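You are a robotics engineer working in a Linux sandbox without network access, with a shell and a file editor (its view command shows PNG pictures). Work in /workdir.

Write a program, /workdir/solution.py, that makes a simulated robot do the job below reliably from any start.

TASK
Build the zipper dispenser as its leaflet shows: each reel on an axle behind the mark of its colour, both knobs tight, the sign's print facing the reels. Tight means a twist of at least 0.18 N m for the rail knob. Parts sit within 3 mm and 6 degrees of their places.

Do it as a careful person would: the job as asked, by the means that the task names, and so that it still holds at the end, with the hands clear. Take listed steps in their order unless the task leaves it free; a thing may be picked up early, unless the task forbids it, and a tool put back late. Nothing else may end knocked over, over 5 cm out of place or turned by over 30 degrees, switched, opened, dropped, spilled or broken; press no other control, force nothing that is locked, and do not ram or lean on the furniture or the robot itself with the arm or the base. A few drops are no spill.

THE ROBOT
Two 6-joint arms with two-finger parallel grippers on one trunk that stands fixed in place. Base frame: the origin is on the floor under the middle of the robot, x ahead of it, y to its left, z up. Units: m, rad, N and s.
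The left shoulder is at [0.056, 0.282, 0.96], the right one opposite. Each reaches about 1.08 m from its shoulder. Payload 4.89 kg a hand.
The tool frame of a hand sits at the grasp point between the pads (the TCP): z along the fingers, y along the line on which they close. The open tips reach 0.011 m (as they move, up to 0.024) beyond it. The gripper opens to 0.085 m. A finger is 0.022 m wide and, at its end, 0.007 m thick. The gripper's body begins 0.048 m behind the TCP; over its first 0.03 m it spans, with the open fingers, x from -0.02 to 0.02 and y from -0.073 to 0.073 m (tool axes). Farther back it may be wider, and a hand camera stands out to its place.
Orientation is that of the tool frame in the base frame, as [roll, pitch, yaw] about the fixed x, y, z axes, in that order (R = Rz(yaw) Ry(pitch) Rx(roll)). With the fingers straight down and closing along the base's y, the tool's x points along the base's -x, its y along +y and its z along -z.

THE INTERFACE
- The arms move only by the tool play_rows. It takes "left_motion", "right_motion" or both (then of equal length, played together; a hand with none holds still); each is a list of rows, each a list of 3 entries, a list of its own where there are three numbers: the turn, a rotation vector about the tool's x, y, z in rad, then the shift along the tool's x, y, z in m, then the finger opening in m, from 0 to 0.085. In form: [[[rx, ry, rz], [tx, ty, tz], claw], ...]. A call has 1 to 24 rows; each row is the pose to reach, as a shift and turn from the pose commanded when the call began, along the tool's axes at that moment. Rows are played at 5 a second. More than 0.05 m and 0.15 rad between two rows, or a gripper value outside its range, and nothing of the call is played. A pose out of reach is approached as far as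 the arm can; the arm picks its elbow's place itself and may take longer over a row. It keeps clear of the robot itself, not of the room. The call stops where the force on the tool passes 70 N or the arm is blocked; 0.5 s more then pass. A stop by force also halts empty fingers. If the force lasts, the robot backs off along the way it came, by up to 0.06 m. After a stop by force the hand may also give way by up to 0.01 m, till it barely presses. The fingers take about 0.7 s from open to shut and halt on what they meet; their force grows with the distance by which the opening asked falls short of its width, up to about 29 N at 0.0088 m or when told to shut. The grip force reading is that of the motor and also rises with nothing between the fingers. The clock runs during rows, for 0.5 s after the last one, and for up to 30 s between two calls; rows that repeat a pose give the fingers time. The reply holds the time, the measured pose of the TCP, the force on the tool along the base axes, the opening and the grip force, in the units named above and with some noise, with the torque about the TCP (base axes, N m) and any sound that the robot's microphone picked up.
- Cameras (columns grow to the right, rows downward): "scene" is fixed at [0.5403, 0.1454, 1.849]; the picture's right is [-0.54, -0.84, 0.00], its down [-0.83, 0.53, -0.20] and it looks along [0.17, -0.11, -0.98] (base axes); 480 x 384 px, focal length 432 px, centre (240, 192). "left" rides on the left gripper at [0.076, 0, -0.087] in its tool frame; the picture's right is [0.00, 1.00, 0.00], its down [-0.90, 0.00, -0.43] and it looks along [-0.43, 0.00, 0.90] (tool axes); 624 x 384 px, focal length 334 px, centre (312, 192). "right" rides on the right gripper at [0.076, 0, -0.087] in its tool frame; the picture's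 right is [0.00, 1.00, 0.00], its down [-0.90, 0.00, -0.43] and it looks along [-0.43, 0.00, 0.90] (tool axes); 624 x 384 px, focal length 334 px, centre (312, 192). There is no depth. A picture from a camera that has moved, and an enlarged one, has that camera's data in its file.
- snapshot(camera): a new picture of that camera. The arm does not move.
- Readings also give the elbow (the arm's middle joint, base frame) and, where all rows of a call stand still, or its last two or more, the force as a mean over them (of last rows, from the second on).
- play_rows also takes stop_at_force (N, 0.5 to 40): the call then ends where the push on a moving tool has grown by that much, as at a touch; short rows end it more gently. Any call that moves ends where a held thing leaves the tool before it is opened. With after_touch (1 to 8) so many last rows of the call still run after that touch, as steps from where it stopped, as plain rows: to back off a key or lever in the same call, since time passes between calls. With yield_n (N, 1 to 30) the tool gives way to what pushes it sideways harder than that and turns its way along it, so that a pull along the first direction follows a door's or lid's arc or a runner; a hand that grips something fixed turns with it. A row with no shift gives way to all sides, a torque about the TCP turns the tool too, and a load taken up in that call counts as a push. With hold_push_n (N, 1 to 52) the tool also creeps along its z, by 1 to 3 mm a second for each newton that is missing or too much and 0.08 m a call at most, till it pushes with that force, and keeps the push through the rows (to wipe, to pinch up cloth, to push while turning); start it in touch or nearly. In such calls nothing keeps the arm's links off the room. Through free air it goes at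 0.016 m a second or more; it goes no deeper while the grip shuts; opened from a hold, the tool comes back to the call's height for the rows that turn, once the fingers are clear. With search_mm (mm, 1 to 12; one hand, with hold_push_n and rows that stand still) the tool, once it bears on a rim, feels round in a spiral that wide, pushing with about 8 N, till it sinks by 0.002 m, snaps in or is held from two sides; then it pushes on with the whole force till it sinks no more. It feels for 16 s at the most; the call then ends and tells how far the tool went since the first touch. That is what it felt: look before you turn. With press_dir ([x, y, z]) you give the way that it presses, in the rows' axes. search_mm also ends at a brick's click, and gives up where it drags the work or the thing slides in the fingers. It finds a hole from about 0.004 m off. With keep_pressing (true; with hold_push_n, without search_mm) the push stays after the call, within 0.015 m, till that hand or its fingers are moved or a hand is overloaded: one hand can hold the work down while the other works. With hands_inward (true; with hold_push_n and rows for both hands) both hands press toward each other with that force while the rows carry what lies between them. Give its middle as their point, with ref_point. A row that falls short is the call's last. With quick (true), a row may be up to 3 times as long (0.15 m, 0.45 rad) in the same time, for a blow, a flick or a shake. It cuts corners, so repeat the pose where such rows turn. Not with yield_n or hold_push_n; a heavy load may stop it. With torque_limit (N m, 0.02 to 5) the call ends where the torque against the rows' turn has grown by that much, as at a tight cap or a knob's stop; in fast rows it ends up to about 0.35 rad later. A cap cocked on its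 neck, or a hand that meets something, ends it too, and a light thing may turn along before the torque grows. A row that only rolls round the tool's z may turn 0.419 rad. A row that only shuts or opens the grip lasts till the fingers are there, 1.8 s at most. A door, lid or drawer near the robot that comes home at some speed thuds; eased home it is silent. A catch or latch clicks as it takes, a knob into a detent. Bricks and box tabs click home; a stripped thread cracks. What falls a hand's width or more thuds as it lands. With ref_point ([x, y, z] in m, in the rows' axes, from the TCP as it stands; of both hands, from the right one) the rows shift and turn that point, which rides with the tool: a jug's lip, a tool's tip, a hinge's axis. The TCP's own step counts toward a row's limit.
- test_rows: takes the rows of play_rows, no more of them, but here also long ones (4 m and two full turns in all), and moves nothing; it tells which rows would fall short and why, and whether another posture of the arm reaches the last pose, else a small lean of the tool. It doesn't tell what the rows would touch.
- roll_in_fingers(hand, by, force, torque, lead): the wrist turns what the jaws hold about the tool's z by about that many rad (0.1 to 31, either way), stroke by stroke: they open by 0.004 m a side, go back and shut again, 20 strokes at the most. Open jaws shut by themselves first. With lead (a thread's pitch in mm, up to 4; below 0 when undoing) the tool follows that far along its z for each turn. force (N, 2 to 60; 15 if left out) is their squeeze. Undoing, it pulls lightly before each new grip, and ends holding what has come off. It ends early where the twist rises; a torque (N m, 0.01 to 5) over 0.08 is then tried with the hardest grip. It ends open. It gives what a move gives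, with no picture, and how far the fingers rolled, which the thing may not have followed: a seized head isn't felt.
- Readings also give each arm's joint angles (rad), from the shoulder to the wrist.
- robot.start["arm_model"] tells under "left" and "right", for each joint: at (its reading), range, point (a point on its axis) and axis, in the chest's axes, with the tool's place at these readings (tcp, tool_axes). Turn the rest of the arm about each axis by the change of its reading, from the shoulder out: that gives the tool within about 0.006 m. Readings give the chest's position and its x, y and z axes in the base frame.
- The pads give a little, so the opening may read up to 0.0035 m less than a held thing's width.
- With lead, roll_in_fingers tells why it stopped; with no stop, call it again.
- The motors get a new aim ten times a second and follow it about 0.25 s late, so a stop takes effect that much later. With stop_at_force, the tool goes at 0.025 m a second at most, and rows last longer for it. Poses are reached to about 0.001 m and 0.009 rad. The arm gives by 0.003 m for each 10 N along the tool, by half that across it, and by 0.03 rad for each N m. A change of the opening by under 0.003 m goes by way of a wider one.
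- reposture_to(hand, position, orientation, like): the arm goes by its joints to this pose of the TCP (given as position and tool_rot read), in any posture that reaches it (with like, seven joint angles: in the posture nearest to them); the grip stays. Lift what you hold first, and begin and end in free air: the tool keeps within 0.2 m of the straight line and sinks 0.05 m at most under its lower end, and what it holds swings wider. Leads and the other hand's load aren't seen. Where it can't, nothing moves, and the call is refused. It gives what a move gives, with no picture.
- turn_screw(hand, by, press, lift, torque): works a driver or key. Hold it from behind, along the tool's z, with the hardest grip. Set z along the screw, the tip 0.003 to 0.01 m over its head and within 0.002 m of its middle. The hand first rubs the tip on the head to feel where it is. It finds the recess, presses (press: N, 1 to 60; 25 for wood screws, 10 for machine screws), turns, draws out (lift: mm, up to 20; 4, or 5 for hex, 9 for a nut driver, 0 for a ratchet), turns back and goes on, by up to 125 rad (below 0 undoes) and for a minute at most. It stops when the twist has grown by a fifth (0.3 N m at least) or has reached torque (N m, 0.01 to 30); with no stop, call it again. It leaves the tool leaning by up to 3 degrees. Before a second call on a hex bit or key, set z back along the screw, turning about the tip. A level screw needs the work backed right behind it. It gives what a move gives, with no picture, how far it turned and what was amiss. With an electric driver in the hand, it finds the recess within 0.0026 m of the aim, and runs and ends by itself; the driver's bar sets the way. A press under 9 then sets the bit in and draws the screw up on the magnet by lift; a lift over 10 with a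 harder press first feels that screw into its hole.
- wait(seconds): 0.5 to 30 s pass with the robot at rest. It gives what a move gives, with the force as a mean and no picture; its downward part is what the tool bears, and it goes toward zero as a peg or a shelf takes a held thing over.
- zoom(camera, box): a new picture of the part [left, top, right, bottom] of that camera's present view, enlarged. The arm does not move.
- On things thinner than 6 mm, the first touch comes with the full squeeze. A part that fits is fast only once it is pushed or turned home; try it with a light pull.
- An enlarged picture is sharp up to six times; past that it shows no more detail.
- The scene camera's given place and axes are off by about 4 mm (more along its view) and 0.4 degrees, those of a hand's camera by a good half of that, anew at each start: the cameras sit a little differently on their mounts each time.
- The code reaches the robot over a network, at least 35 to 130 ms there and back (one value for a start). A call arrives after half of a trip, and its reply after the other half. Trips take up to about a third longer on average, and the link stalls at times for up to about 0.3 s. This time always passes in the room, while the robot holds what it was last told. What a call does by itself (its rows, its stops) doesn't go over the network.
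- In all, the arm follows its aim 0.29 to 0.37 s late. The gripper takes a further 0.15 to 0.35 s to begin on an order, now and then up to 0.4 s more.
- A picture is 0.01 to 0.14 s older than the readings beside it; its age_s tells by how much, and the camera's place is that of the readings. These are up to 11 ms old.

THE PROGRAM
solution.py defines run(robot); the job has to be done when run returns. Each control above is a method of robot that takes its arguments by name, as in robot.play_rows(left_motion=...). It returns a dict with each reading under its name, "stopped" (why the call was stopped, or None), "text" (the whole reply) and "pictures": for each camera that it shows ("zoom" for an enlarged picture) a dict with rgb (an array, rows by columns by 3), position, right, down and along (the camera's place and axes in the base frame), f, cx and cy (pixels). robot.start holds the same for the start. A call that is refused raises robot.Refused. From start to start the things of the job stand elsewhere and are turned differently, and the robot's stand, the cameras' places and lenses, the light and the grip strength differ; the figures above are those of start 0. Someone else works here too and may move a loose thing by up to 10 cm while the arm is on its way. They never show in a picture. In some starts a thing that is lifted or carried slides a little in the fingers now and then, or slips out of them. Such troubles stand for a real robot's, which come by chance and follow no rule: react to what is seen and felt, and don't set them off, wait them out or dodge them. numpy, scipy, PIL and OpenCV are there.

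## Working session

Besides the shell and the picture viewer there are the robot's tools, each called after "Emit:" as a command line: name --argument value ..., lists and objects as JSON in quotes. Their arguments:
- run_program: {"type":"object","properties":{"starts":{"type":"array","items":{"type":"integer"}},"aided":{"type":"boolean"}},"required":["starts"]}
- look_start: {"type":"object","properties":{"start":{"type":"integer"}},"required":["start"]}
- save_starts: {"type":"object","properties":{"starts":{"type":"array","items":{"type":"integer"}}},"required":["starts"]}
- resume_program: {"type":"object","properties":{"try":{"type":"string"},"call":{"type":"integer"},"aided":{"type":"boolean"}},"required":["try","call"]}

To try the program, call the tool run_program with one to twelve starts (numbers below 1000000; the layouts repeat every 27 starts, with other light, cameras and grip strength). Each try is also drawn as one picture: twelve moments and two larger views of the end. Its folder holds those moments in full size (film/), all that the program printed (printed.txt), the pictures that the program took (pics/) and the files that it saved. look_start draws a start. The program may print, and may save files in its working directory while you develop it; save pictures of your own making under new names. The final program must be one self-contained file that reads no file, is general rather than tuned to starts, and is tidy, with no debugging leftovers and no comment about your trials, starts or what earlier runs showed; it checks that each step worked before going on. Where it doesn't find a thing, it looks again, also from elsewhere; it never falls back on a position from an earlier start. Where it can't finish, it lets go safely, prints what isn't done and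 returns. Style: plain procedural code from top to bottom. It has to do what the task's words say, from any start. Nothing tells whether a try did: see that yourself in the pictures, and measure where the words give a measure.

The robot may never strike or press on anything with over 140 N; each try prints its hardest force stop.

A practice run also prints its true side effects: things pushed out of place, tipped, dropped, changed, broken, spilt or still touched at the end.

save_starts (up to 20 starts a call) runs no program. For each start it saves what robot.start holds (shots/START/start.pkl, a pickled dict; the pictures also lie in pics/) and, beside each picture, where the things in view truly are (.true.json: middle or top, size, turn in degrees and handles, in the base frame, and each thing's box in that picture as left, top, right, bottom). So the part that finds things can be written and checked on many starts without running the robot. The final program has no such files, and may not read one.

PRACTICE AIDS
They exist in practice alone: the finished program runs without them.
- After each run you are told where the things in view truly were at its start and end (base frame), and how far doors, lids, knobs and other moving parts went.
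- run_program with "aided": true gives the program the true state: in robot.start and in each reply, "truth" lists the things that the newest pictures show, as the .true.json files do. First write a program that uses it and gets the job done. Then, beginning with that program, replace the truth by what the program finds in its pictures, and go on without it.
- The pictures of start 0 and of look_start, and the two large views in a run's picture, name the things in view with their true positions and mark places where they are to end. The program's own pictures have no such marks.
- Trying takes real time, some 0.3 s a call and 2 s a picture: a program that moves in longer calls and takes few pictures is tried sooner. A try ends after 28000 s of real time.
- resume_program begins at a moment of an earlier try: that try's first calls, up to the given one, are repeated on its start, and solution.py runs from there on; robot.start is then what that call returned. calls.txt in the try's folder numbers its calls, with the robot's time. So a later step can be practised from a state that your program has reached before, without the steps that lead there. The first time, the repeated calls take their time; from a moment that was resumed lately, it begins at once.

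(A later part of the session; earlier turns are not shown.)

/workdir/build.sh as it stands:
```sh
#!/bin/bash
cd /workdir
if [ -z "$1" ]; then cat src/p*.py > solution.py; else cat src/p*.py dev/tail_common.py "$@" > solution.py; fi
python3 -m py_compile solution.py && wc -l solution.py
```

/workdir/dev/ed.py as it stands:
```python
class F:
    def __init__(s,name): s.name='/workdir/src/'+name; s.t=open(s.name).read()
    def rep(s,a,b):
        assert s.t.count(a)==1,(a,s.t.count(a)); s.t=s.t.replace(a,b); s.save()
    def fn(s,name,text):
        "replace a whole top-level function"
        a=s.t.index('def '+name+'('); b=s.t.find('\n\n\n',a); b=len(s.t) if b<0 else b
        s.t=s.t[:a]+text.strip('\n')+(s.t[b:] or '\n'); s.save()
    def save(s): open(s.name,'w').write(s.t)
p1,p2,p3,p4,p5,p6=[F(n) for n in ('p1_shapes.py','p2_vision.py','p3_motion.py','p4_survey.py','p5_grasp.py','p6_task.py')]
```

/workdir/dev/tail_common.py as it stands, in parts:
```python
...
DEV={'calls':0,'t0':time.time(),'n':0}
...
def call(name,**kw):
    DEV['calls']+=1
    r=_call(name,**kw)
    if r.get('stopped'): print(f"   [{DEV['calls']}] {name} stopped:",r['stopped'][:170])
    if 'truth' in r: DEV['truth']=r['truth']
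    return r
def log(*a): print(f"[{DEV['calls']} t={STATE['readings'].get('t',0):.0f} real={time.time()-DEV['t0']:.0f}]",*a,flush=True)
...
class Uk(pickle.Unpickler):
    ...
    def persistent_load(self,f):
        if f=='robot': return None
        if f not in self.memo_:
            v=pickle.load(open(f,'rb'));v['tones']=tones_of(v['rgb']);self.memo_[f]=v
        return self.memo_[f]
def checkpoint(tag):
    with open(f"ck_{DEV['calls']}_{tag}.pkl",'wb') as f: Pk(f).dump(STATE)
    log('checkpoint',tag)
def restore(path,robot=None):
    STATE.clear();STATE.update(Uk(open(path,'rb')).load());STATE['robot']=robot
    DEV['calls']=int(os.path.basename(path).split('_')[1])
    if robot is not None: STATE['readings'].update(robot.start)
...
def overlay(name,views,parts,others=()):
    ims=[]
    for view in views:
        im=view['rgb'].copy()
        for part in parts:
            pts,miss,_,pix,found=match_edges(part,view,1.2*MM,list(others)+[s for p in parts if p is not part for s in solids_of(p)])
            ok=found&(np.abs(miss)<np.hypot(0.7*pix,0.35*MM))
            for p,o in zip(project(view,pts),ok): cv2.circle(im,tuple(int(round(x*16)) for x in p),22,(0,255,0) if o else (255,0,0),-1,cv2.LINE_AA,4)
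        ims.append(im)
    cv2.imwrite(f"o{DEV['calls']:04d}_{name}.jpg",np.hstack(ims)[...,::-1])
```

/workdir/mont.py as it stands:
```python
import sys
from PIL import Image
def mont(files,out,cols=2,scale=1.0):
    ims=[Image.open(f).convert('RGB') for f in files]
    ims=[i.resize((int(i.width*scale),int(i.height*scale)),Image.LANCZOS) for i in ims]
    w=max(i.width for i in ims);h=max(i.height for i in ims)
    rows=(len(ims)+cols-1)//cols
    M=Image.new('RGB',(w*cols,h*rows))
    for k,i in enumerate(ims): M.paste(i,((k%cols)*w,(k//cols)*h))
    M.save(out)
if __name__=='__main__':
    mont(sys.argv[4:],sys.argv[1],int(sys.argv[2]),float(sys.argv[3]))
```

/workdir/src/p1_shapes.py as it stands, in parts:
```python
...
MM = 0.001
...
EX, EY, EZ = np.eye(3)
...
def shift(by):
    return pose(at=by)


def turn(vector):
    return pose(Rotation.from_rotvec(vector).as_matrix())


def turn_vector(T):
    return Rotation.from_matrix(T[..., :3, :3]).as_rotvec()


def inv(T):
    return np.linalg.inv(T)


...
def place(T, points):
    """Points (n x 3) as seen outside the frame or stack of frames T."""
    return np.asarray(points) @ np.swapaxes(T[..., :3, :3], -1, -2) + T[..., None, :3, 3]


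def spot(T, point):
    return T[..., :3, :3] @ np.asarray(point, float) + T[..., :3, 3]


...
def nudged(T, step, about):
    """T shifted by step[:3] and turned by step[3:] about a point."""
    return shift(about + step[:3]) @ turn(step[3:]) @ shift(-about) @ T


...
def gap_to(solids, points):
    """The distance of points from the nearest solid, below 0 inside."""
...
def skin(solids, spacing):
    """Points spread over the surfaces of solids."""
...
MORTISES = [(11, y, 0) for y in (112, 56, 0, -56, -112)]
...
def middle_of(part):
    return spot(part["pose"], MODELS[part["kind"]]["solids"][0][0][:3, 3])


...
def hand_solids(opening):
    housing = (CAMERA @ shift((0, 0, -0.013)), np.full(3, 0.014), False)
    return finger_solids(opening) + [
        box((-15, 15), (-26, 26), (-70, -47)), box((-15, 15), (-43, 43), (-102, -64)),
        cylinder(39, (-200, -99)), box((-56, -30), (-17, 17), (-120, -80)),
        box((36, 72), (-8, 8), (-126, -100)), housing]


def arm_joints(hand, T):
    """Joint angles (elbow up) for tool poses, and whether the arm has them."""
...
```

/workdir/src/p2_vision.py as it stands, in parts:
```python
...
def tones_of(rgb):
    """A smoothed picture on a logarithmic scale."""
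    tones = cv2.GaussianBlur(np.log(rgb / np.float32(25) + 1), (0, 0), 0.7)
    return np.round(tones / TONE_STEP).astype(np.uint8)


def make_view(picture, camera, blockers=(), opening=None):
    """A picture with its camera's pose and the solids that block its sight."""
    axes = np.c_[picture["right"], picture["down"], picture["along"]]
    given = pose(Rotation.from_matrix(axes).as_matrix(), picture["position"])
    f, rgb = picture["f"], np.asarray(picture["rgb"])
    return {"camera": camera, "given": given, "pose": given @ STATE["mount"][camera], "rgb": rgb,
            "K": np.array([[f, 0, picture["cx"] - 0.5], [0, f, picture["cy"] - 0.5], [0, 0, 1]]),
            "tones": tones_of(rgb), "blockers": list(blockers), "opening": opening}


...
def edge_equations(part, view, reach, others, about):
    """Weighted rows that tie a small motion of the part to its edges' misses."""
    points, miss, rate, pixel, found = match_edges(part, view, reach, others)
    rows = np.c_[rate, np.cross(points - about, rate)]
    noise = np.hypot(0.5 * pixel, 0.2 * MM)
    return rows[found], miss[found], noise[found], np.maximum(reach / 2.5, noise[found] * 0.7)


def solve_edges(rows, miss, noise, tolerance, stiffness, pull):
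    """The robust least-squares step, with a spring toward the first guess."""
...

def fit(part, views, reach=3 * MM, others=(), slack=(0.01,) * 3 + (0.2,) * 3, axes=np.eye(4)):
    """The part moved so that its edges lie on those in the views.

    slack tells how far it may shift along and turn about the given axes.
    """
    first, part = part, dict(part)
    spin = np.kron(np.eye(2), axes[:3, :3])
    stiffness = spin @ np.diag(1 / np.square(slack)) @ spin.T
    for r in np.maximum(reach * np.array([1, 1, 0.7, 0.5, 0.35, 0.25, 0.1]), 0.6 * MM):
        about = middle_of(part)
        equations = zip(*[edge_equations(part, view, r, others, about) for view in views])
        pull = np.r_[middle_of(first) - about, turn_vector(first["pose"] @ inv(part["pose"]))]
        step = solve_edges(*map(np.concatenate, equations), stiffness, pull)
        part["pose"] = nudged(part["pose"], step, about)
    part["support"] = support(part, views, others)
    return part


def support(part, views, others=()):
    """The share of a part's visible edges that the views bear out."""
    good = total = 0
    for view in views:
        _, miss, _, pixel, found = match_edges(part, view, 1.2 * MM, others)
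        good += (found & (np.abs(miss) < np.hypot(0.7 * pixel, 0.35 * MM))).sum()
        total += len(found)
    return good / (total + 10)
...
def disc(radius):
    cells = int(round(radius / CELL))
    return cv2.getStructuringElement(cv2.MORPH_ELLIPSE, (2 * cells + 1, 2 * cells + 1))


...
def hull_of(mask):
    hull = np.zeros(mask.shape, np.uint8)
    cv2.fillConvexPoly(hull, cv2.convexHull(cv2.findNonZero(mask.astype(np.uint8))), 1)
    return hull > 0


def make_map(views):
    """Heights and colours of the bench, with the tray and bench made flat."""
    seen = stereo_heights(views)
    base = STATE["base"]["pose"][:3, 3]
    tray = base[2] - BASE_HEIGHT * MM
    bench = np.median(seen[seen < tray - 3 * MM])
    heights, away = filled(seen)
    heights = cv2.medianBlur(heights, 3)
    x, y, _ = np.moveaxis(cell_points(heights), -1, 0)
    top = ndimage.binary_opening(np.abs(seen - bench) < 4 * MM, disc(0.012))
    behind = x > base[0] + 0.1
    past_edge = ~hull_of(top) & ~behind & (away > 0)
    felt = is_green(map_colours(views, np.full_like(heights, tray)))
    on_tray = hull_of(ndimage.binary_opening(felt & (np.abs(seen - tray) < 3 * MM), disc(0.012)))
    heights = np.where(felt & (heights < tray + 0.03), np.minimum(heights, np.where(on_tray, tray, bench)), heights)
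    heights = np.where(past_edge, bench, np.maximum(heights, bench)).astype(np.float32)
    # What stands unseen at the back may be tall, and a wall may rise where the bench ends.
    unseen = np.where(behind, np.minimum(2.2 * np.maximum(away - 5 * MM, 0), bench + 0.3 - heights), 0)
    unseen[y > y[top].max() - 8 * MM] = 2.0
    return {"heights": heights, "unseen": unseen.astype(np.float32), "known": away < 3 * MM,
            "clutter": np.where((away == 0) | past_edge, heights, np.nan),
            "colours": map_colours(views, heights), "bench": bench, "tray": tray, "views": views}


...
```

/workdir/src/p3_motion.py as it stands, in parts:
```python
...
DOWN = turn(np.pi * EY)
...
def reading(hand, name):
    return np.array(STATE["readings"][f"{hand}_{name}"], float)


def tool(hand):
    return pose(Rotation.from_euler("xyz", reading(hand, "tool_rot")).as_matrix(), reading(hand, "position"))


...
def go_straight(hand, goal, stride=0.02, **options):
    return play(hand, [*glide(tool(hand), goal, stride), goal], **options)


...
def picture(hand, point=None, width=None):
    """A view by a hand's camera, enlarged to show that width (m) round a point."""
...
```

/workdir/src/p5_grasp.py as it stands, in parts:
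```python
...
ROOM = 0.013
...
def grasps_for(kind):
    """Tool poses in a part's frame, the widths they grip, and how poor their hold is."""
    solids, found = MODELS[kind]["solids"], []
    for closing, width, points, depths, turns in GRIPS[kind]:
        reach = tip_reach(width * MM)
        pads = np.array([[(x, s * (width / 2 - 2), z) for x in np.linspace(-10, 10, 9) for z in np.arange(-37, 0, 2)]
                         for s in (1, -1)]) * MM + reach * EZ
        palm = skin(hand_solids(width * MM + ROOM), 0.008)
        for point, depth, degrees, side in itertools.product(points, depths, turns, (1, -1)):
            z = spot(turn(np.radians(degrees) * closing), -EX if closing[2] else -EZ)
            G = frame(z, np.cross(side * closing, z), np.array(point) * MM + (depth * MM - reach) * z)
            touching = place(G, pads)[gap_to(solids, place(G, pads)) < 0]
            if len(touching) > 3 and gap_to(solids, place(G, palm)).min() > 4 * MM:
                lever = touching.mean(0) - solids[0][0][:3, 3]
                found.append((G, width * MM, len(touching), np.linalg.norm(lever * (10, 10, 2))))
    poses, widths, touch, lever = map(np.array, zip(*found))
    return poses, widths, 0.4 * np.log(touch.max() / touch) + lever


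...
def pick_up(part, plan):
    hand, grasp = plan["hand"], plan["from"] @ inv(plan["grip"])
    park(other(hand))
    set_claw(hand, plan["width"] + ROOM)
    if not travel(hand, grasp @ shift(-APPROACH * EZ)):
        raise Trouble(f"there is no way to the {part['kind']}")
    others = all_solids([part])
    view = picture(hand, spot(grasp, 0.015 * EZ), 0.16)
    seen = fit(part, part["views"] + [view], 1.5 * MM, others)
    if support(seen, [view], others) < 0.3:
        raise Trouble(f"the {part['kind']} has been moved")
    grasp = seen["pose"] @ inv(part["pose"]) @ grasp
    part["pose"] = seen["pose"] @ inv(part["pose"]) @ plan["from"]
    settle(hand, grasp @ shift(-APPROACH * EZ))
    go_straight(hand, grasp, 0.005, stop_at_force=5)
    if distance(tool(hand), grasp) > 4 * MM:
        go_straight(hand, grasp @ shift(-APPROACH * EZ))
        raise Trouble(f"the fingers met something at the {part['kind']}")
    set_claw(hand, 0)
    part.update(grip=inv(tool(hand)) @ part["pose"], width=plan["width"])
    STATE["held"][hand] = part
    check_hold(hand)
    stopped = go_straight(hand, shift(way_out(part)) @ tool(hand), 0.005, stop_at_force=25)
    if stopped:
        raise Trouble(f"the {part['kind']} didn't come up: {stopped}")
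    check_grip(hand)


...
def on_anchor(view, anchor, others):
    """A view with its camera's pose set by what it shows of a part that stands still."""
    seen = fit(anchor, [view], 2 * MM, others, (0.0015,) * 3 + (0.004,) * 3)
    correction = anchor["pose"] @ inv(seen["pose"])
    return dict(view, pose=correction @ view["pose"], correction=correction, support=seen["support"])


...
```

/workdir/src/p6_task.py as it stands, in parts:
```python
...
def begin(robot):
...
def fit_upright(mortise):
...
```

Emit:
run_program --starts '[0]' --aided true

```text
start 0: the program ran to its end; ended at 254 s after 140 calls; force stops 0; side effects: rack upright is still touched; picture: runs/007_start0/film.png
truly, at the start (base frame, m): slotted upright middle [0.724, -0.367, 0.781], turned 57.0 degrees; slotted upright middle [0.813, -0.349, 0.781], turned 94.0 degrees; slotted upright middle [0.938, -0.091, 0.781], turned -18.0 degrees; slotted upright middle [0.608, 0.055, 0.781], turned 8.0 degrees; slotted upright middle [0.647, -0.321, 0.79], turned 159.0 degrees; reel axle middle [0.653, 0.408, 0.767], turned 180.0 degrees; black zipper tape reel middle [0.744, 0.298, 0.791], turned 180.0 degrees; reel axle middle [0.653, 0.318, 0.767], turned 180.0 degrees; pink zipper tape reel middle [0.863, 0.418, 0.791], turned 180.0 degrees; reel axle middle [0.647, -0.142, 0.767], turned 180.0 degrees; teal zipper tape reel middle [0.745, 0.418, 0.791], turned 180.0 degrees; reel axle middle [0.647, -0.232, 0.767], turned 180.0 degrees; yellow zipper tape reel middle [0.862, 0.298, 0.791], turned 180.0 degrees; guide rail middle [0.657, 0.073, 0.756], turned -90.0 degrees; header sign middle [0.894, -0.197, 0.828], turned -90.0 degrees; rail knob middle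 [0.654, 0.253, 0.759], turned -90.0 degrees
truly, at the end (base frame, m): slotted upright middle [0.724, -0.367, 0.781], turned 57.0 degrees; slotted upright middle [0.813, -0.349, 0.781], turned 94.0 degrees; slotted upright middle [0.938, -0.091, 0.781], turned -18.0 degrees; slotted upright middle [0.608, 0.054, 0.781], turned 8.0 degrees; slotted upright middle [0.647, -0.321, 0.79], turned 159.0 degrees; reel axle middle [0.653, 0.408, 0.767], turned 180.0 degrees; black zipper tape reel middle [0.744, 0.298, 0.791], turned 180.0 degrees; reel axle middle [0.653, 0.318, 0.767], turned 180.0 degrees; pink zipper tape reel middle [0.863, 0.418, 0.791], turned 180.0 degrees; reel axle middle [0.647, -0.142, 0.767], turned 180.0 degrees; teal zipper tape reel middle [0.745, 0.418, 0.791], turned 180.0 degrees; reel axle middle [0.647, -0.232, 0.767], turned 180.0 degrees; yellow zipper tape reel middle [0.862, 0.298, 0.791], turned 180.0 degrees; guide rail middle [0.657, 0.073, 0.756], turned -90.0 degrees; header sign middle [0.894, -0.197, 0.828], turned -90.0 degrees; rail knob middle [0.654, 0.253, 0.759], turned -90.0 degrees
[29 t=72 real=37] base True base [802.5  72.4 760.2] tilt 0.0 yaw 0.1 sup 0.00
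[127 t=198 real=170] survey 45 cpu 60
     base [802.6  72.2 759.9] tilt 0.0 yaw -0.0 sup 0.00 lik 0.00
     sign [ 893.3 -197.7  827.8] tilt 3.2 yaw 0.0 sup 0.76 lik 0.89
     reel [744.1 297.1 790.8] tilt 89.8 yaw -0.0 sup 0.92 lik 0.90
     reel [744.3 417.2 791.2] tilt 90.0 yaw -0.0 sup 0.84 lik 0.89
     reel [862.  417.2 791.3] tilt 89.9 yaw -0.0 sup 0.80 lik 0.90
     reel [862.  297.3 791.5] tilt 90.0 yaw 0.0 sup 0.77 lik 0.79
     rail [656.2  72.4 759.1] tilt 2.9 yaw 0.0 sup 0.70 lik 1.00
     upright [937.2 -91.7 777. ] tilt 0.4 yaw 72.4 sup 0.76 lik 0.87
     upright [ 811.8 -349.3  777.7] tilt 0.1 yaw 3.8 sup 0.76 lik 0.86
     upright [ 722.9 -367.2  778.3] tilt 0.4 yaw 147.3 sup 0.75 lik 0.84
     upright [607.5  54.2 778.4] tilt 0.4 yaw -81.5 sup 0.73 lik 0.80
     upright [ 646.  -321.1  787.5] tilt 0.2 yaw 69.3 sup 0.71 lik 0.84
     axle [ 646.8 -143.   766.6] tilt 92.4 yaw 0.0 sup 0.72 lik 0.86
     axle [ 646.6 -232.4  766.9] tilt 89.8 yaw -0.1 sup 0.68 lik 0.97
     axle [652.1 406.8 768. ] tilt 89.4 yaw -0.3 sup 0.70 lik 0.80
     axle [651.9 316.9 767.1] tilt 89.9 yaw -0.4 sup 0.68 lik 0.85
     knob [ 716.  -272.9  758.4] tilt 5.1 yaw 1.3 sup 0.61 lik 0.91
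     knob [653.5 251.6 755.5] tilt 2.7 yaw 1.4 sup 0.62 lik 0.83
     ? sign [ 902.4 -200.   828. ] tilt 3.7 yaw 0.1 sup 0.45 lik 0.89
[127 t=198 real=170] checkpoint survey
[132 t=238 real=188] inspect True upright [607.6  54.  778.4] tilt 0.4 yaw -82.0 sup 0.70 cpu 0.5
[132 t=238 real=189] plan left cost 0.08 w 50  z pick [  -0.1    0.7 -100. ] z place [  -0.    0. -100.] tcp in part [ 0.   0.  33.4] to [813.6 184.2 770.9]
[140 t=254 real=197] TROUBLE the upright isn't in the fingers
```

```bash
cd /workdir; tail -14 runs/007_start0/calls.txt; ls runs/007_start0 | grep -v '^v'; cat > dev/tail_r.py <<'EOF'
_set_claw=set_claw
def set_claw(hand,o):
    w=_set_claw(hand,o);log('  claw',hand,round(o*1000,1),'->',round(w*1000,1),reading(hand,'finger_force'));return w
def run(robot):
    restore('/workdir/runs/007_start0/ck_127_survey.pkl',robot)
    for m in MORTISES:
        try: fit_upright(m)
        except Trouble as e:
            log('TROUBLE',e);print(robot.wait(seconds=1)['text']);break
        checkpoint('upright')
EOF
./build.sh dev/tail_log.py dev/tail_r.py
```

```text
127 198.5 s play_rows
128 231.4 s play_rows
129 231.5 s zoom
130 236.8 s play_rows
131 237.7 s play_rows
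132 237.8 s zoom
133 240.6 s play_rows
134 244.9 s play_rows
135 245.0 s zoom
136 246.1 s play_rows
137 247.2 s play_rows
138 248.3 s play_rows
139 252.2 s play_rows
140 254.4 s play_rows
calls.txt
ck_127_survey.pkl
film
film.png
map127.png
o0132_inspect_upright.jpg
pics
printed.txt
solution.py
1659 solution.py
```

View /workdir/runs/007_start0/map127.png

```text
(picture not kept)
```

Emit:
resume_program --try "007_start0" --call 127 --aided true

```text
start 0: the program ran to its end; ended at 230 s after 14 calls; force stops 0; side effects: rack upright is still touched; picture: runs/008_start0/film.png
truly, at the start (base frame, m): slotted upright middle [0.724, -0.367, 0.781], turned 57.0 degrees; slotted upright middle [0.813, -0.349, 0.781], turned 94.0 degrees; slotted upright middle [0.938, -0.091, 0.781], turned -18.0 degrees; slotted upright middle [0.608, 0.055, 0.781], turned 8.0 degrees; slotted upright middle [0.647, -0.321, 0.79], turned 159.0 degrees; reel axle middle [0.653, 0.408, 0.767], turned 180.0 degrees; black zipper tape reel middle [0.744, 0.298, 0.791], turned 180.0 degrees; reel axle middle [0.653, 0.318, 0.767], turned 180.0 degrees; pink zipper tape reel middle [0.863, 0.418, 0.791], turned 180.0 degrees; reel axle middle [0.647, -0.142, 0.767], turned 180.0 degrees; teal zipper tape reel middle [0.745, 0.418, 0.791], turned 180.0 degrees; reel axle middle [0.647, -0.232, 0.767], turned 180.0 degrees; yellow zipper tape reel middle [0.862, 0.298, 0.791], turned 180.0 degrees; guide rail middle [0.657, 0.073, 0.756], turned -90.0 degrees; header sign middle [0.894, -0.197, 0.828], turned -90.0 degrees; rail knob middle [0.654, 0.253, 0.759], turned -90.0 degrees
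truly, at the end (base frame, m): slotted upright middle [0.724, -0.367, 0.781], turned 57.0 degrees; slotted upright middle [0.813, -0.349, 0.781], turned 94.0 degrees; slotted upright middle [0.938, -0.091, 0.781], turned -18.0 degrees; slotted upright middle [0.608, 0.054, 0.781], turned 8.0 degrees; slotted upright middle [0.647, -0.321, 0.79], turned 159.0 degrees; reel axle middle [0.653, 0.408, 0.767], turned 180.0 degrees; black zipper tape reel middle [0.744, 0.298, 0.791], turned 180.0 degrees; reel axle middle [0.653, 0.318, 0.767], turned 180.0 degrees; pink zipper tape reel middle [0.863, 0.418, 0.791], turned 180.0 degrees; reel axle middle [0.647, -0.142, 0.767], turned 180.0 degrees; teal zipper tape reel middle [0.745, 0.418, 0.791], turned 180.0 degrees; reel axle middle [0.647, -0.232, 0.767], turned 180.0 degrees; yellow zipper tape reel middle [0.862, 0.298, 0.791], turned 180.0 degrees; guide rail middle [0.657, 0.073, 0.756], turned -90.0 degrees; header sign middle [0.894, -0.197, 0.828], turned -90.0 degrees; rail knob middle [0.654, 0.253, 0.759], turned -90.0 degrees
[132 t=211 real=98] inspect True upright [608.8  54.2 776.2] tilt 0.3 yaw -82.0 sup 0.63 cpu 1.3
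[132 t=211 real=99] plan left cost 0.08 w 50  z pick [   0.4   -0.3 -100. ] z place [  -0.    0. -100.] tcp in part [ 0.   0.  33.4] to [813.6 184.2 770.9]
[133 t=215 real=100]   claw left 63.0 -> 62.8 0.0
[140 t=229 real=107]   claw left 0 -> 54.5 27.2
[140 t=229 real=107] TROUBLE the upright isn't in the fingers
t: 230.4
left_position: [0.6094, 0.0544, 0.7879]
left_tool_rot: [-3.14, 0.002, -2.998]
left_ft_force: [0.8, 0.5, -0.2]
left_mean force: [0.07, 0.04, 0.2]
left_moment: [0.01, -0.04, 0.02]
left_grip_width: 0.0545
left_finger_force: 27.2
left_joint angles: [0.382, 0.654, 0.0, 1.667, 2.325, 1.571, 0.527]
left_elbow: [0.2947, 0.3179, 1.2965]
right_position: [0.401, -0.4206, 1.1212]
right_tool_rot: [3.138, 0.002, -3.14]
right_ft_force: [-0.5, -0.3, -0.5]
right_mean force: [-0.01, 0.0, 0.07]
right_moment: [0.0, 0.01, 0.0]
right_grip_width: 0.0001
right_finger_force: 16.7
right_joint angles: [-0.408, -0.433, 0.0, 1.96, 1.527, 1.566, -0.41]
right_elbow: [-0.0992, -0.3436, 1.3449]
chest position: [0.0, 0.0001, 0.9599]
chest axes: [[1.0, 0.0, 0.0], [0.0, 1.0, 0.0], [0.0, 0.0, 1.0]]
```

```bash
cd /workdir; ls runs/008_start0/pics runs/008_start0/film | head -40; python3 mont.py /tmp/a.png 1 1 runs/007_start0/o0132_inspect_upright.jpg runs/008_start0/o0132_inspect_upright.jpg; cat runs/007_start0/pics/129_zoom.json; echo; cat runs/008_start0/pics/*2_zoom.json | head -c 600
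```

```text
runs/008_start0/film:
00_0s.png
01_17s.png
02_37s.png
03_53s.png
04_79s.png
05_92s.png
06_111s.png
07_123s.png
08_149s.png
09_171s.png
10_205s.png
11_230s.png

runs/008_start0/pics:
155_zoom.json
155_zoom.png
158_zoom.json
158_zoom.png
162_zoom.json
162_zoom.png

{"position": [0.5344, 0.0444, 0.9343], "right": [-0.1351, 0.9909, -0.0002], "down": [0.8941, 0.122, 0.4309], "along": [0.427, 0.0581, -0.9024], "f": 695.1, "cx": 314.6, "cy": 193.2, "age_s": 0.039}cat: runs/007_start0/pics/129_zoom.json: No such file or directory
```

View /tmp/a.png

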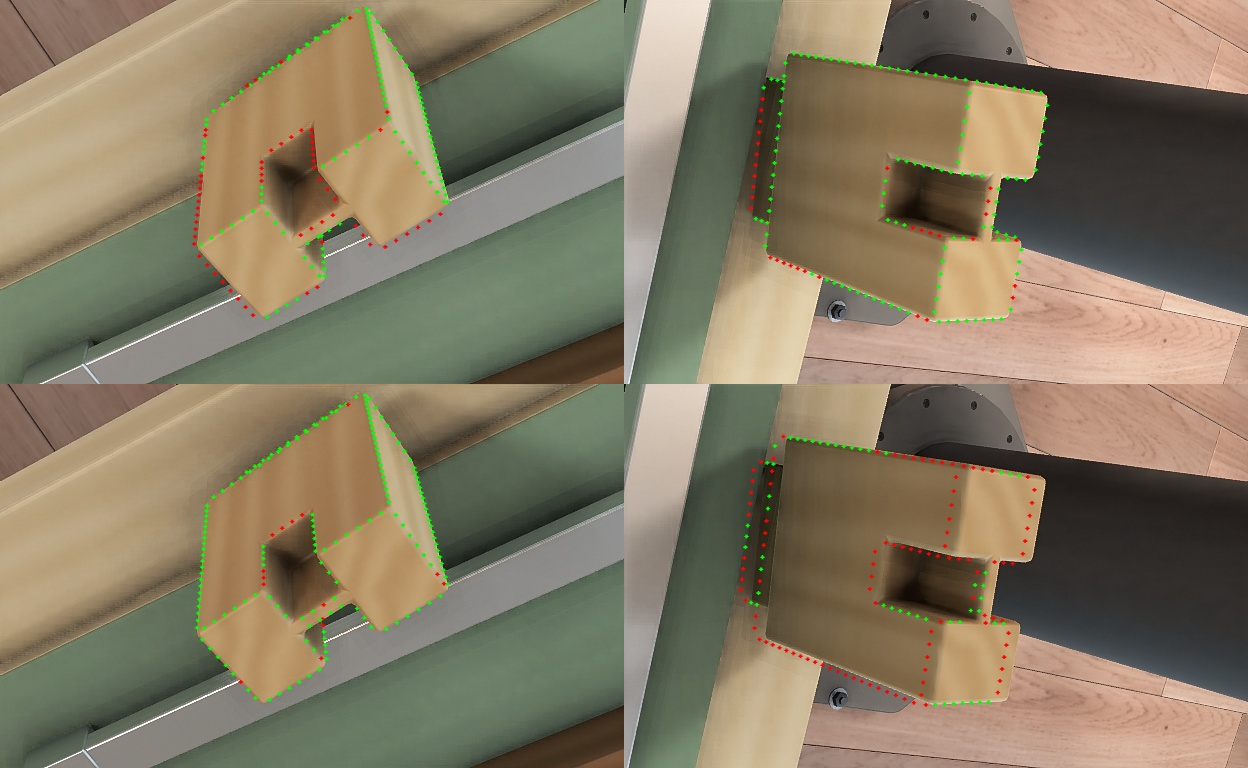

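```bash
cd /workdir/src; python3 - <<'EOF'
exec(open('/workdir/dev/ed.py').read())
p2.fn('fit','''
def fit(part, views, reach=3 * MM, others=(), slack=(0.01,) * 3 + (0.2,) * 3, axes=np.eye(4)):
    """The part moved so that its edges lie on those in the views.

    slack tells how far it may shift along and turn about the given axes.
    Each view's camera may shift too, by a slack of its own.
    """
    first, part, slid = part, dict(part), np.zeros((len(views), 3))
    spin = np.kron(np.eye(2), axes[:3, :3])
    stiffness = np.diag(np.repeat([1, 1] + [view["slack"] for view in views], 3) ** -2.0)
    stiffness[:6, :6] = spin @ np.diag(1 / np.square(slack)) @ spin.T
    shifted = views
    for r in np.maximum(reach * np.array([1, 1, 0.7, 0.5, 0.35, 0.25, 0.1]), 0.6 * MM):
        about, equations = middle_of(part), []
        for own, view in zip(np.eye(len(views)), shifted):
            rows, *rest = edge_equations(part, view, r, others, about)
            equations.append([np.c_[rows, np.kron(-own, rows[:, :3])]] + rest)
        pull = np.r_[middle_of(first) - about, turn_vector(first["pose"] @ inv(part["pose"])), -slid.ravel()]
        step = solve_edges(*map(np.concatenate, zip(*equations)), stiffness, pull)
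        part["pose"], slid = nudged(part["pose"], step[:6], about), slid + step[6:].reshape(-1, 3)
        shifted = [dict(view, pose=shift(by) @ view["pose"]) for view, by in zip(views, slid)]
    part["support"] = support(part, shifted, others) - 0.02 * np.mean(
        [(by @ by) / view["slack"] ** 2 for view, by in zip(views, slid)])
    return part
''')
p2.rep('''"blockers": list(blockers), "opening": opening}''','''"blockers": list(blockers), "opening": opening, "slack": 0.6 * MM}''')
p2.rep('''    on_tray = hull_of(ndimage.binary_opening(felt & (np.abs(seen - tray) < 3 * MM), disc(0.012)))
    heights = np.where(felt & (heights < tray + 0.03), np.minimum(heights, np.where(on_tray, tray, bench)), heights)
''','''    heights = np.where(felt & (heights < tray + 0.03), np.minimum(heights, tray), heights)
''')
p5.rep('''        palm = skin(hand_solids(width * MM + ROOM), 0.008)
''','''        palm = skin(hand_solids(width * MM), 0.004)
        palm = palm[(palm[:, 2] < reach - 0.04) & (palm[:, 2] > -0.13)]
''')
p5.rep('''            if len(touching) > 3 and gap_to(solids, place(G, palm)).min() > 4 * MM:''','''            if len(touching) > 3 and gap_to(solids, place(G, palm[palm[:, 2] > reach - 0.07] if kind != "sign" else palm)).min() > 4 * MM:''')
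p5.rep('''    view = picture(hand, spot(grasp, 0.015 * EZ), 0.16)
    seen = fit(part, part["views"] + [view], 1.5 * MM, others)
    if support(seen, [view], others) < 0.3:
''','''    view = dict(picture(hand, spot(grasp, 0.015 * EZ), 0.16), slack=0.2 * MM)
    seen = fit(part, part["views"] + [view], 2 * MM, others)
    if fit(seen, [view], 1 * MM, others, (0.0005,) * 3 + (0.01,) * 3)["support"] < 0.3:
''')
p5.rep('''correction=correction, support=seen["support"])''','''correction=correction, support=seen["support"],
                slack=0.2 * MM if seen["support"] > 0.4 else view["slack"])''')
p5.rep('''place(G, palm[palm[:, 2] > reach - 0.07] if kind != "sign" else palm)''','place(G, palm)')
p5.rep('skin(hand_solids(width * MM), 0.004)','skin(hand_solids(width * MM), 0.007)')
EOF
cd ..; cat >> dev/tail_log.py <<'EOF'
_settle=settle
def settle(hand,goal):
    c=DEV['calls'];_settle(hand,goal);log('  settle calls',DEV['calls']-c,(tool(hand)-goal)[:3,3]*1000,turn_vector(tool(hand)@inv(goal))*1000)
EOF
python3 - <<'EOF'
s=open('/workdir/dev/tail_common.py').read()
s=s.replace("v['tones']=tones_of(v['rgb'])","v['tones']=tones_of(v['rgb']);v.setdefault('slack',0.0006)")
s=s.replace('''        im=view['rgb'].copy()
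        for part in parts:
''','''        im=view['rgb'].copy()
        for part in parts:
            if len(views)>1 and 'correction' not in view: part=fit(part,[dict(view,slack=1e-5)],1.5*MM,others,(0.0006,)*3+(1e-4,)*3)
''')
open('/workdir/dev/tail_common.py','w').write(s)
EOF
./build.sh dev/tail_log.py dev/tail_r.py
```

```text
1671 solution.py
```

Emit:
resume_program --try "007_start0" --call 127

```text
start 0: the program ran to its end; ended at 487 s after 145 calls; force stops 0; side effects: none; picture: runs/009_start0/film.png
truly, at the start (base frame, m): slotted upright middle [0.724, -0.367, 0.781], turned 57.0 degrees; slotted upright middle [0.813, -0.349, 0.781], turned 94.0 degrees; slotted upright middle [0.938, -0.091, 0.781], turned -18.0 degrees; slotted upright middle [0.608, 0.055, 0.781], turned 8.0 degrees; slotted upright middle [0.647, -0.321, 0.79], turned 159.0 degrees; reel axle middle [0.653, 0.408, 0.767], turned 180.0 degrees; black zipper tape reel middle [0.744, 0.298, 0.791], turned 180.0 degrees; reel axle middle [0.653, 0.318, 0.767], turned 180.0 degrees; pink zipper tape reel middle [0.863, 0.418, 0.791], turned 180.0 degrees; reel axle middle [0.647, -0.142, 0.767], turned 180.0 degrees; teal zipper tape reel middle [0.745, 0.418, 0.791], turned 180.0 degrees; reel axle middle [0.647, -0.232, 0.767], turned 180.0 degrees; yellow zipper tape reel middle [0.862, 0.298, 0.791], turned 180.0 degrees; guide rail middle [0.657, 0.073, 0.756], turned -90.0 degrees; header sign middle [0.894, -0.197, 0.828], turned -90.0 degrees; rail knob middle [0.654, 0.253, 0.759], turned -90.0 degrees
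truly, at the end (base frame, m): slotted upright middle [0.938, -0.091, 0.781], turned -18.0 degrees; slotted upright middle [0.814, 0.017, 0.796], turned -91.0 degrees; reel axle middle [0.653, 0.408, 0.767], turned 180.0 degrees; black zipper tape reel middle [0.744, 0.298, 0.791], turned 180.0 degrees; reel axle middle [0.653, 0.318, 0.767], turned 180.0 degrees; pink zipper tape reel middle [0.863, 0.418, 0.791], turned 180.0 degrees; teal zipper tape reel middle [0.745, 0.418, 0.791], turned 180.0 degrees; reel axle middle [0.647, -0.232, 0.767], turned 180.0 degrees; yellow zipper tape reel middle [0.862, 0.298, 0.791], turned 180.0 degrees; guide rail middle [0.657, 0.073, 0.756], turned -90.0 degrees; header sign middle [0.895, -0.197, 0.828], turned -90.0 degrees; rail knob middle [0.654, 0.253, 0.759], turned -90.0 degrees; rail knob middle [0.717, -0.272, 0.759], turned -90.0 degrees; dispenser base middle [0.803, 0.073, 0.772], turned -90.0 degrees; green parts board middle [0.772, 0.073, 0.754], turned -90.0 degrees; zipper dispenser leaflet middle [1.077, 0.003, 0.873], turned -88.0 degrees
  0.7, -0.1])), ('r', 0.9, array([-0.5, -0.6,  0.7]))]
[228 t=391 real=159] checkpoint upright
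[232 t=400 real=166] inspect True upright [ 646.8 -321.1  784.5] tilt 0.2 yaw 69.2 sup 0.83 cpu 0.7
[232 t=400 real=166] plan left cost 2.95 w 24  z pick [-30.9 -80.9 -50.1] z place [ 86.6  -0.  -50. ] tcp in part [-18.8  -0.   66.8] to [813.6  16.2 770.9]
[235 t=409 real=170]   claw left 37.0 -> 37.1 0.0
[241 t=421 real=178]   settle calls 3 [0.3 0.4 0.6] [ 6.2 -3.6 -6.6]
[243 t=427 real=181]   claw left 0 -> 24.1 28.8
[245 t=429 real=185]  refit check_grip upright sup 0.78 moved [-0.5  0.1  0.8] [ 0.1  2.5 -0.1] anchor []
[245 t=429 real=185]  picked, width 24.1 force [-0.3  0.8 -0.9]
[248 t=436 real=192]  refit check_grip upright sup 0.74 moved [-0.3 -0.3 -0.6] [-0.1 -2.9 -0.1] anchor []
[251 t=440 real=195]   settle calls 3 [0.1 0.6 1.3] [ 4.6 -0.8  4.5]
[255 t=448 real=202]  refit line_up upright sup 0.86 moved [ 0.5 -0.3 -1.1] [-0.6  0.4 -0.3] anchor [('l', 0.8, array([ 0.1, -0.1,  0.3])), ('r', 0.89, array([ 1. , -0.4,  0.7]))]
[258 t=451 real=205]   settle calls 3 [ 0.8 -0.2 -0.7] [ 6.9 -4.3 -2.3]
[259 t=456 real=211] left 0.40148024781190583 [1.  2.3 6.3] [ 60. -20.  30.]
[260 t=459 real=216] left 0.07874144375150237 [ 1.1  3.8 15.8] [ 160. -260.   40.]
[261 t=461 real=218]   claw left 37.0 -> 37.2 0.1
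[264 t=463 real=221]  refit confirm upright sup 0.86 moved [-0.2  0.3 -0.1] [-0.3 -0.1  0.4] anchor [('l', 0.85, array([-0.5, -0.2,  0.1])), ('r', 0.88, array([0.9, 0.1, 0.6]))]
[264 t=463 real=221] checkpoint upright
[271 t=482 real=235] inspect True upright [936.9 -92.1 776.4] tilt 0.3 yaw 72.2 sup 0.76 cpu 1.0
[271 t=482 real=238] TROUBLE the upright can't be gripped where it lies
t: 487.4
left_position: [0.3982, 0.2997, 1.1185]
left_tool_rot: [-3.141, 0.005, 3.142]
left_ft_force: [0.8, -0.4, 0.1]
left_mean force: [-0.1, 0.14, -0.27]
left_moment: [-0.03, 0.02, 0.01]
left_grip_width: 0.0372
left_finger_force: 0.0
left_joint angles: [-0.042, -0.387, 0.0, 1.941, 1.56, 1.571, -0.042]
left_elbow: [-0.0966, 0.4065, 1.3536]
right_position: [0.8551, 0.0055, 0.877]
right_tool_rot: [2.478, -0.717, -0.096]
right_ft_force: [0.3, -0.5, 0.8]
right_mean force: [-0.05, -0.22, 0.11]
right_moment: [0.04, -0.03, 0.01]
right_grip_width: 0.063
right_finger_force: 0.0
right_joint angles: [0.559, 1.269, 0.0, 0.485, 1.815, 2.505, -2.262]
right_elbow: [0.3994, -0.1991, 1.0865]
chest position: [0.0, 0.0001, 0.9599]
chest axes: [[1.0, 0.0, 0.0], [0.0, 1.0, 0.0], [0.0, 0.0, 1.0]]
```

```bash
cd /workdir; grep -v 'claw\|^left_\|^right_' runs/009_start0/printed.txt | sed 's/array//g' | cut -c1-210 | head -60
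```

```text
[132 t=211 real=12] inspect True upright [607.8  54.  777.3] tilt 0.1 yaw -81.8 sup 0.78 cpu 0.7
[132 t=211 real=13] plan left cost 0.13 w 50  z pick [  -0.1    0.1 -100. ] z place [  -0.    0. -100.] tcp in part [ 0.   0.  51.4] to [813.6 184.2 770.9]
[138 t=222 real=18]   settle calls 3 [-0.9 -0.2  0.1] [ 4.3 -3.1 -7.6]
[142 t=230 real=23]  refit check_grip upright sup 0.81 moved [-1.2 -0.2  0.2] [0.2 0.5 0.1] anchor []
[142 t=230 real=23]  picked, width 50.4 force [ 0.3 -1.5 -0.3]
[144 t=235 real=27]  refit check_grip upright sup 0.83 moved [ 0.   0.1 -0.6] [ 0.1 -0.3 -0.2] anchor []
[147 t=238 real=29]   settle calls 3 [0.4 0.8 0.4] [-3.5  5.8 -0.2]
[151 t=245 real=35]  refit line_up upright sup 0.84 moved [ 0.7  0.1 -1. ] [-0.1 -0.1  0. ] anchor [('l', 0.84, ([-0.3, -0.4,  0.2])), ('r', 0.82, ([ 0.4, -0.5, -0.4]))]
[154 t=249 real=38]   settle calls 3 [ 0.2  0.2 -0.4] [ 3.6 -1.6 -1.3]
   [155] play_rows stopped: stopped in row 20 (left hand): the force on the tool changed by as much as was asked; the commanded pose now lies on the row's line, as far along as the tool got
[155 t=254 real=44] left 0.7297471105539831 [-0.8  0.6  1.1] [50.  0.  0.]
[156 t=257 real=47] left 0.6297471105585395 [-3.7  0.5 13. ] [ 60. 160. -20.]
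[160 t=261 real=51]  refit confirm upright sup 0.80 moved [ 0.3 -0.4  0.1] [-1.2  0.  -0.4] anchor [('l', 0.91, ([-0.3,  0. , -0. ])), ('r', 0.87, ([ 0.5, -0.7, -0.3]))]
[160 t=261 real=51] checkpoint upright
[164 t=272 real=59] inspect True upright [ 812.5 -348.7  776.8] tilt 0.2 yaw 3.5 sup 0.82 cpu 0.7
[164 t=272 real=59] plan right cost 0.55 w 50  z pick [  1.4 -25.6 -96.7] z place [ -0.   25.9 -96.6] tcp in part [ 0.   4.5 50.9] to [813.6 128.2 770.9]
[171 t=285 real=67]   settle calls 3 [-0.1 -0.1 -0.6] [-3.9 -6.2  0.3]
[175 t=293 real=73]  refit check_grip upright sup 0.82 moved [-0.2  0.4  0.4] [ 0.1 -0.4 -0.1] anchor []
[175 t=293 real=73]  picked, width 49.8 force [ 1.   0.4 -0.5]
[178 t=302 real=80]  refit check_grip upright sup 0.82 moved [-0.6  0.6  0.5] [-0.1  1.2  0.2] anchor []
[181 t=306 real=82]   settle calls 3 [-0.9  0.3  0.1] [ 4.3 -0.8 -3.5]
[185 t=311 real=88]  refit line_up upright sup 0.69 moved [ 0.7  1.2 -1.4] [-0.  -0.4 -0.4] anchor [('r', 0.83, ([ 1.3, -0.6,  0.8])), ('l', 0.88, ([ 0.2, -0.1,  0.3]))]
[188 t=315 real=90]   settle calls 3 [0.6 0.  0.1] [-3.  -1.8  2.9]
[189 t=319 real=95] left 0.5348832878736564 [-1.8 -0.7  4.6] [-50.  30.  30.]
[190 t=322 real=99] left 0.3766835505174292 [-3.2  1.3 14.4] [-10.  80. -40.]
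[194 t=327 real=103]  refit confirm upright sup 0.74 moved [-0.1 -0.3  0.1] [-0.   0.2  1.2] anchor [('l', 0.92, ([-0.4,  0.3,  0.4])), ('r', 0.9, ([ 1. , -0.3,  0.7]))]
[194 t=327 real=103] checkpoint upright
[198 t=336 real=110] inspect True upright [ 722.2 -367.5  777.2] tilt 0.2 yaw 147.2 sup 0.77 cpu 0.6
[198 t=336 real=111] plan right cost 0.33 w 50  z pick [-14.  -21.4 -96.7] z place [ -0.   25.9 -96.6] tcp in part [ 0.  -1.9 53.2] to [813.6  72.2 770.9]
[205 t=348 real=118]   settle calls 3 [ 0.3 -0.2 -0.1] [ 5.  -1.7 -0.1]
[209 t=356 real=123]  refit check_grip upright sup 0.67 moved [-0.3  1.1  0.7] [0.3 0.1 0.1] anchor []
[209 t=356 real=123]  picked, width 50.0 force [ 0.1 -0.6 -0.5]
[212 t=364 real=130]  refit check_grip upright sup 0.74 moved [-0.7  0.2  0.1] [0.3 0.4 0. ] anchor []
[215 t=367 real=132]   settle calls 3 [ 0.2  0.2 -0.6] [ 0.2  0.6 -2.3]
[219 t=376 real=141]  refit line_up upright sup 0.77 moved [ 0.9  0.2 -0.8] [-0.2 -0.3 -0.4] anchor [('r', 0.86, ([-0.6, -0.5,  0.9])), ('l', 0.86, ([-1. ,  0.2,  0.3]))]
[222 t=379 real=144]   settle calls 3 [-0.  -0.3  0.4] [ 1.3  4.1 -6.1]
[223 t=384 real=150] left 0.30759071779541036 [1.8 1.  3.3] [110.   0. -10.]
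[224 t=386 real=155] left 0.31030314716950574 [-1.4  0.1 15.2] [  0. 150. -40.]
[228 t=391 real=159]  refit confirm upright sup 0.82 moved [-0.1  0.5 -0.1] [-0.4 -0.1  0.2] anchor [('l', 0.82, ([-0.6,  0.7, -0.1])), ('r', 0.9, ([-0.5, -0.6,  0.7]))]
[228 t=391 real=159] checkpoint upright
[232 t=400 real=166] inspect True upright [ 646.8 -321.1  784.5] tilt 0.2 yaw 69.2 sup 0.83 cpu 0.7
[232 t=400 real=166] plan left cost 2.95 w 24  z pick [-30.9 -80.9 -50.1] z place [ 86.6  -0.  -50. ] tcp in part [-18.8  -0.   66.8] to [813.6  16.2 770.9]
[241 t=421 real=178]   settle calls 3 [0.3 0.4 0.6] [ 6.2 -3.6 -6.6]
[245 t=429 real=185]  refit check_grip upright sup 0.78 moved [-0.5  0.1  0.8] [ 0.1  2.5 -0.1] anchor []
[245 t=429 real=185]  picked, width 24.1 force [-0.3  0.8 -0.9]
[248 t=436 real=192]  refit check_grip upright sup 0.74 moved [-0.3 -0.3 -0.6] [-0.1 -2.9 -0.1] anchor []
[251 t=440 real=195]   settle calls 3 [0.1 0.6 1.3] [ 4.6 -0.8  4.5]
[255 t=448 real=202]  refit line_up upright sup 0.86 moved [ 0.5 -0.3 -1.1] [-0.6  0.4 -0.3] anchor [('l', 0.8, ([ 0.1, -0.1,  0.3])), ('r', 0.89, ([ 1. , -0.4,  0.7]))]
[258 t=451 real=205]   settle calls 3 [ 0.8 -0.2 -0.7] [ 6.9 -4.3 -2.3]
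[259 t=456 real=211] left 0.40148024781190583 [1.  2.3 6.3] [ 60. -20.  30.]
[260 t=459 real=216] left 0.07874144375150237 [ 1.1  3.8 15.8] [ 160. -260.   40.]
[264 t=463 real=221]  refit confirm upright sup 0.86 moved [-0.2  0.3 -0.1] [-0.3 -0.1  0.4] anchor [('l', 0.85, ([-0.5, -0.2,  0.1])), ('r', 0.88, ([0.9, 0.1, 0.6]))]
[264 t=463 real=221] checkpoint upright
[271 t=482 real=235] inspect True upright [936.9 -92.1 776.4] tilt 0.3 yaw 72.2 sup 0.76 cpu 1.0
[271 t=482 real=238] TROUBLE the upright can't be gripped where it lies
t: 487.4
chest position: [0.0, 0.0001, 0.9599]
chest axes: [[1.0, 0.0, 0.0], [0.0, 1.0, 0.0], [0.0, 0.0, 1.0]]
```

View /workdir/runs/009_start0/film.png

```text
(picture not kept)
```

```bash
cd /workdir; cat > dev/tail_s.py <<'EOF'
def run(robot):
    begin(robot);h='right'
    def raw(T,n=2):
        rows=[[turn_vector(T).tolist(),T[:3,3].tolist(),0.085]]*n
        call('play_rows',right_motion=rows)
    def err(tag,G):
        q=reading(h,'joint angles')[[0,1,3,4,5,6]]
        print(tag,(tool(h)-G)[:3,3]*1000,turn_vector(tool(h)@inv(G))*1000,'dq',(arm_joints(h,tool(h))[0]-arm_joints(h,G)[0])*1000)
    for G in (shift((0.8,-0.05,1.08))@turn(0.7*EZ)@DOWN,shift((0.7,-0.2,1.1))@turn(-0.9*EZ)@turn(0.3*EY)@DOWN):
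        go_straight(h,G,0.04);err('arrive',G)
        for i in range(2): raw(np.eye(4));err(' hold',G)
        call('wait',seconds=2);err(' wait',G)
        for i in range(7): raw(inv(tool(h))@G);err(' corr',G)
        call('wait',seconds=2);err(' wait',G)
        for i in range(4): raw(inv(tool(h))@G,8);err(' corr8',G)
        for i in range(5):
            G=shift(-0.004*EZ)@G;raw(shift(G[:3,:3].T@(-0.004*EZ)),3);err(' down',G)
EOF
./build.sh dev/tail_log.py dev/tail_s.py
```

```text
1678 solution.py
```

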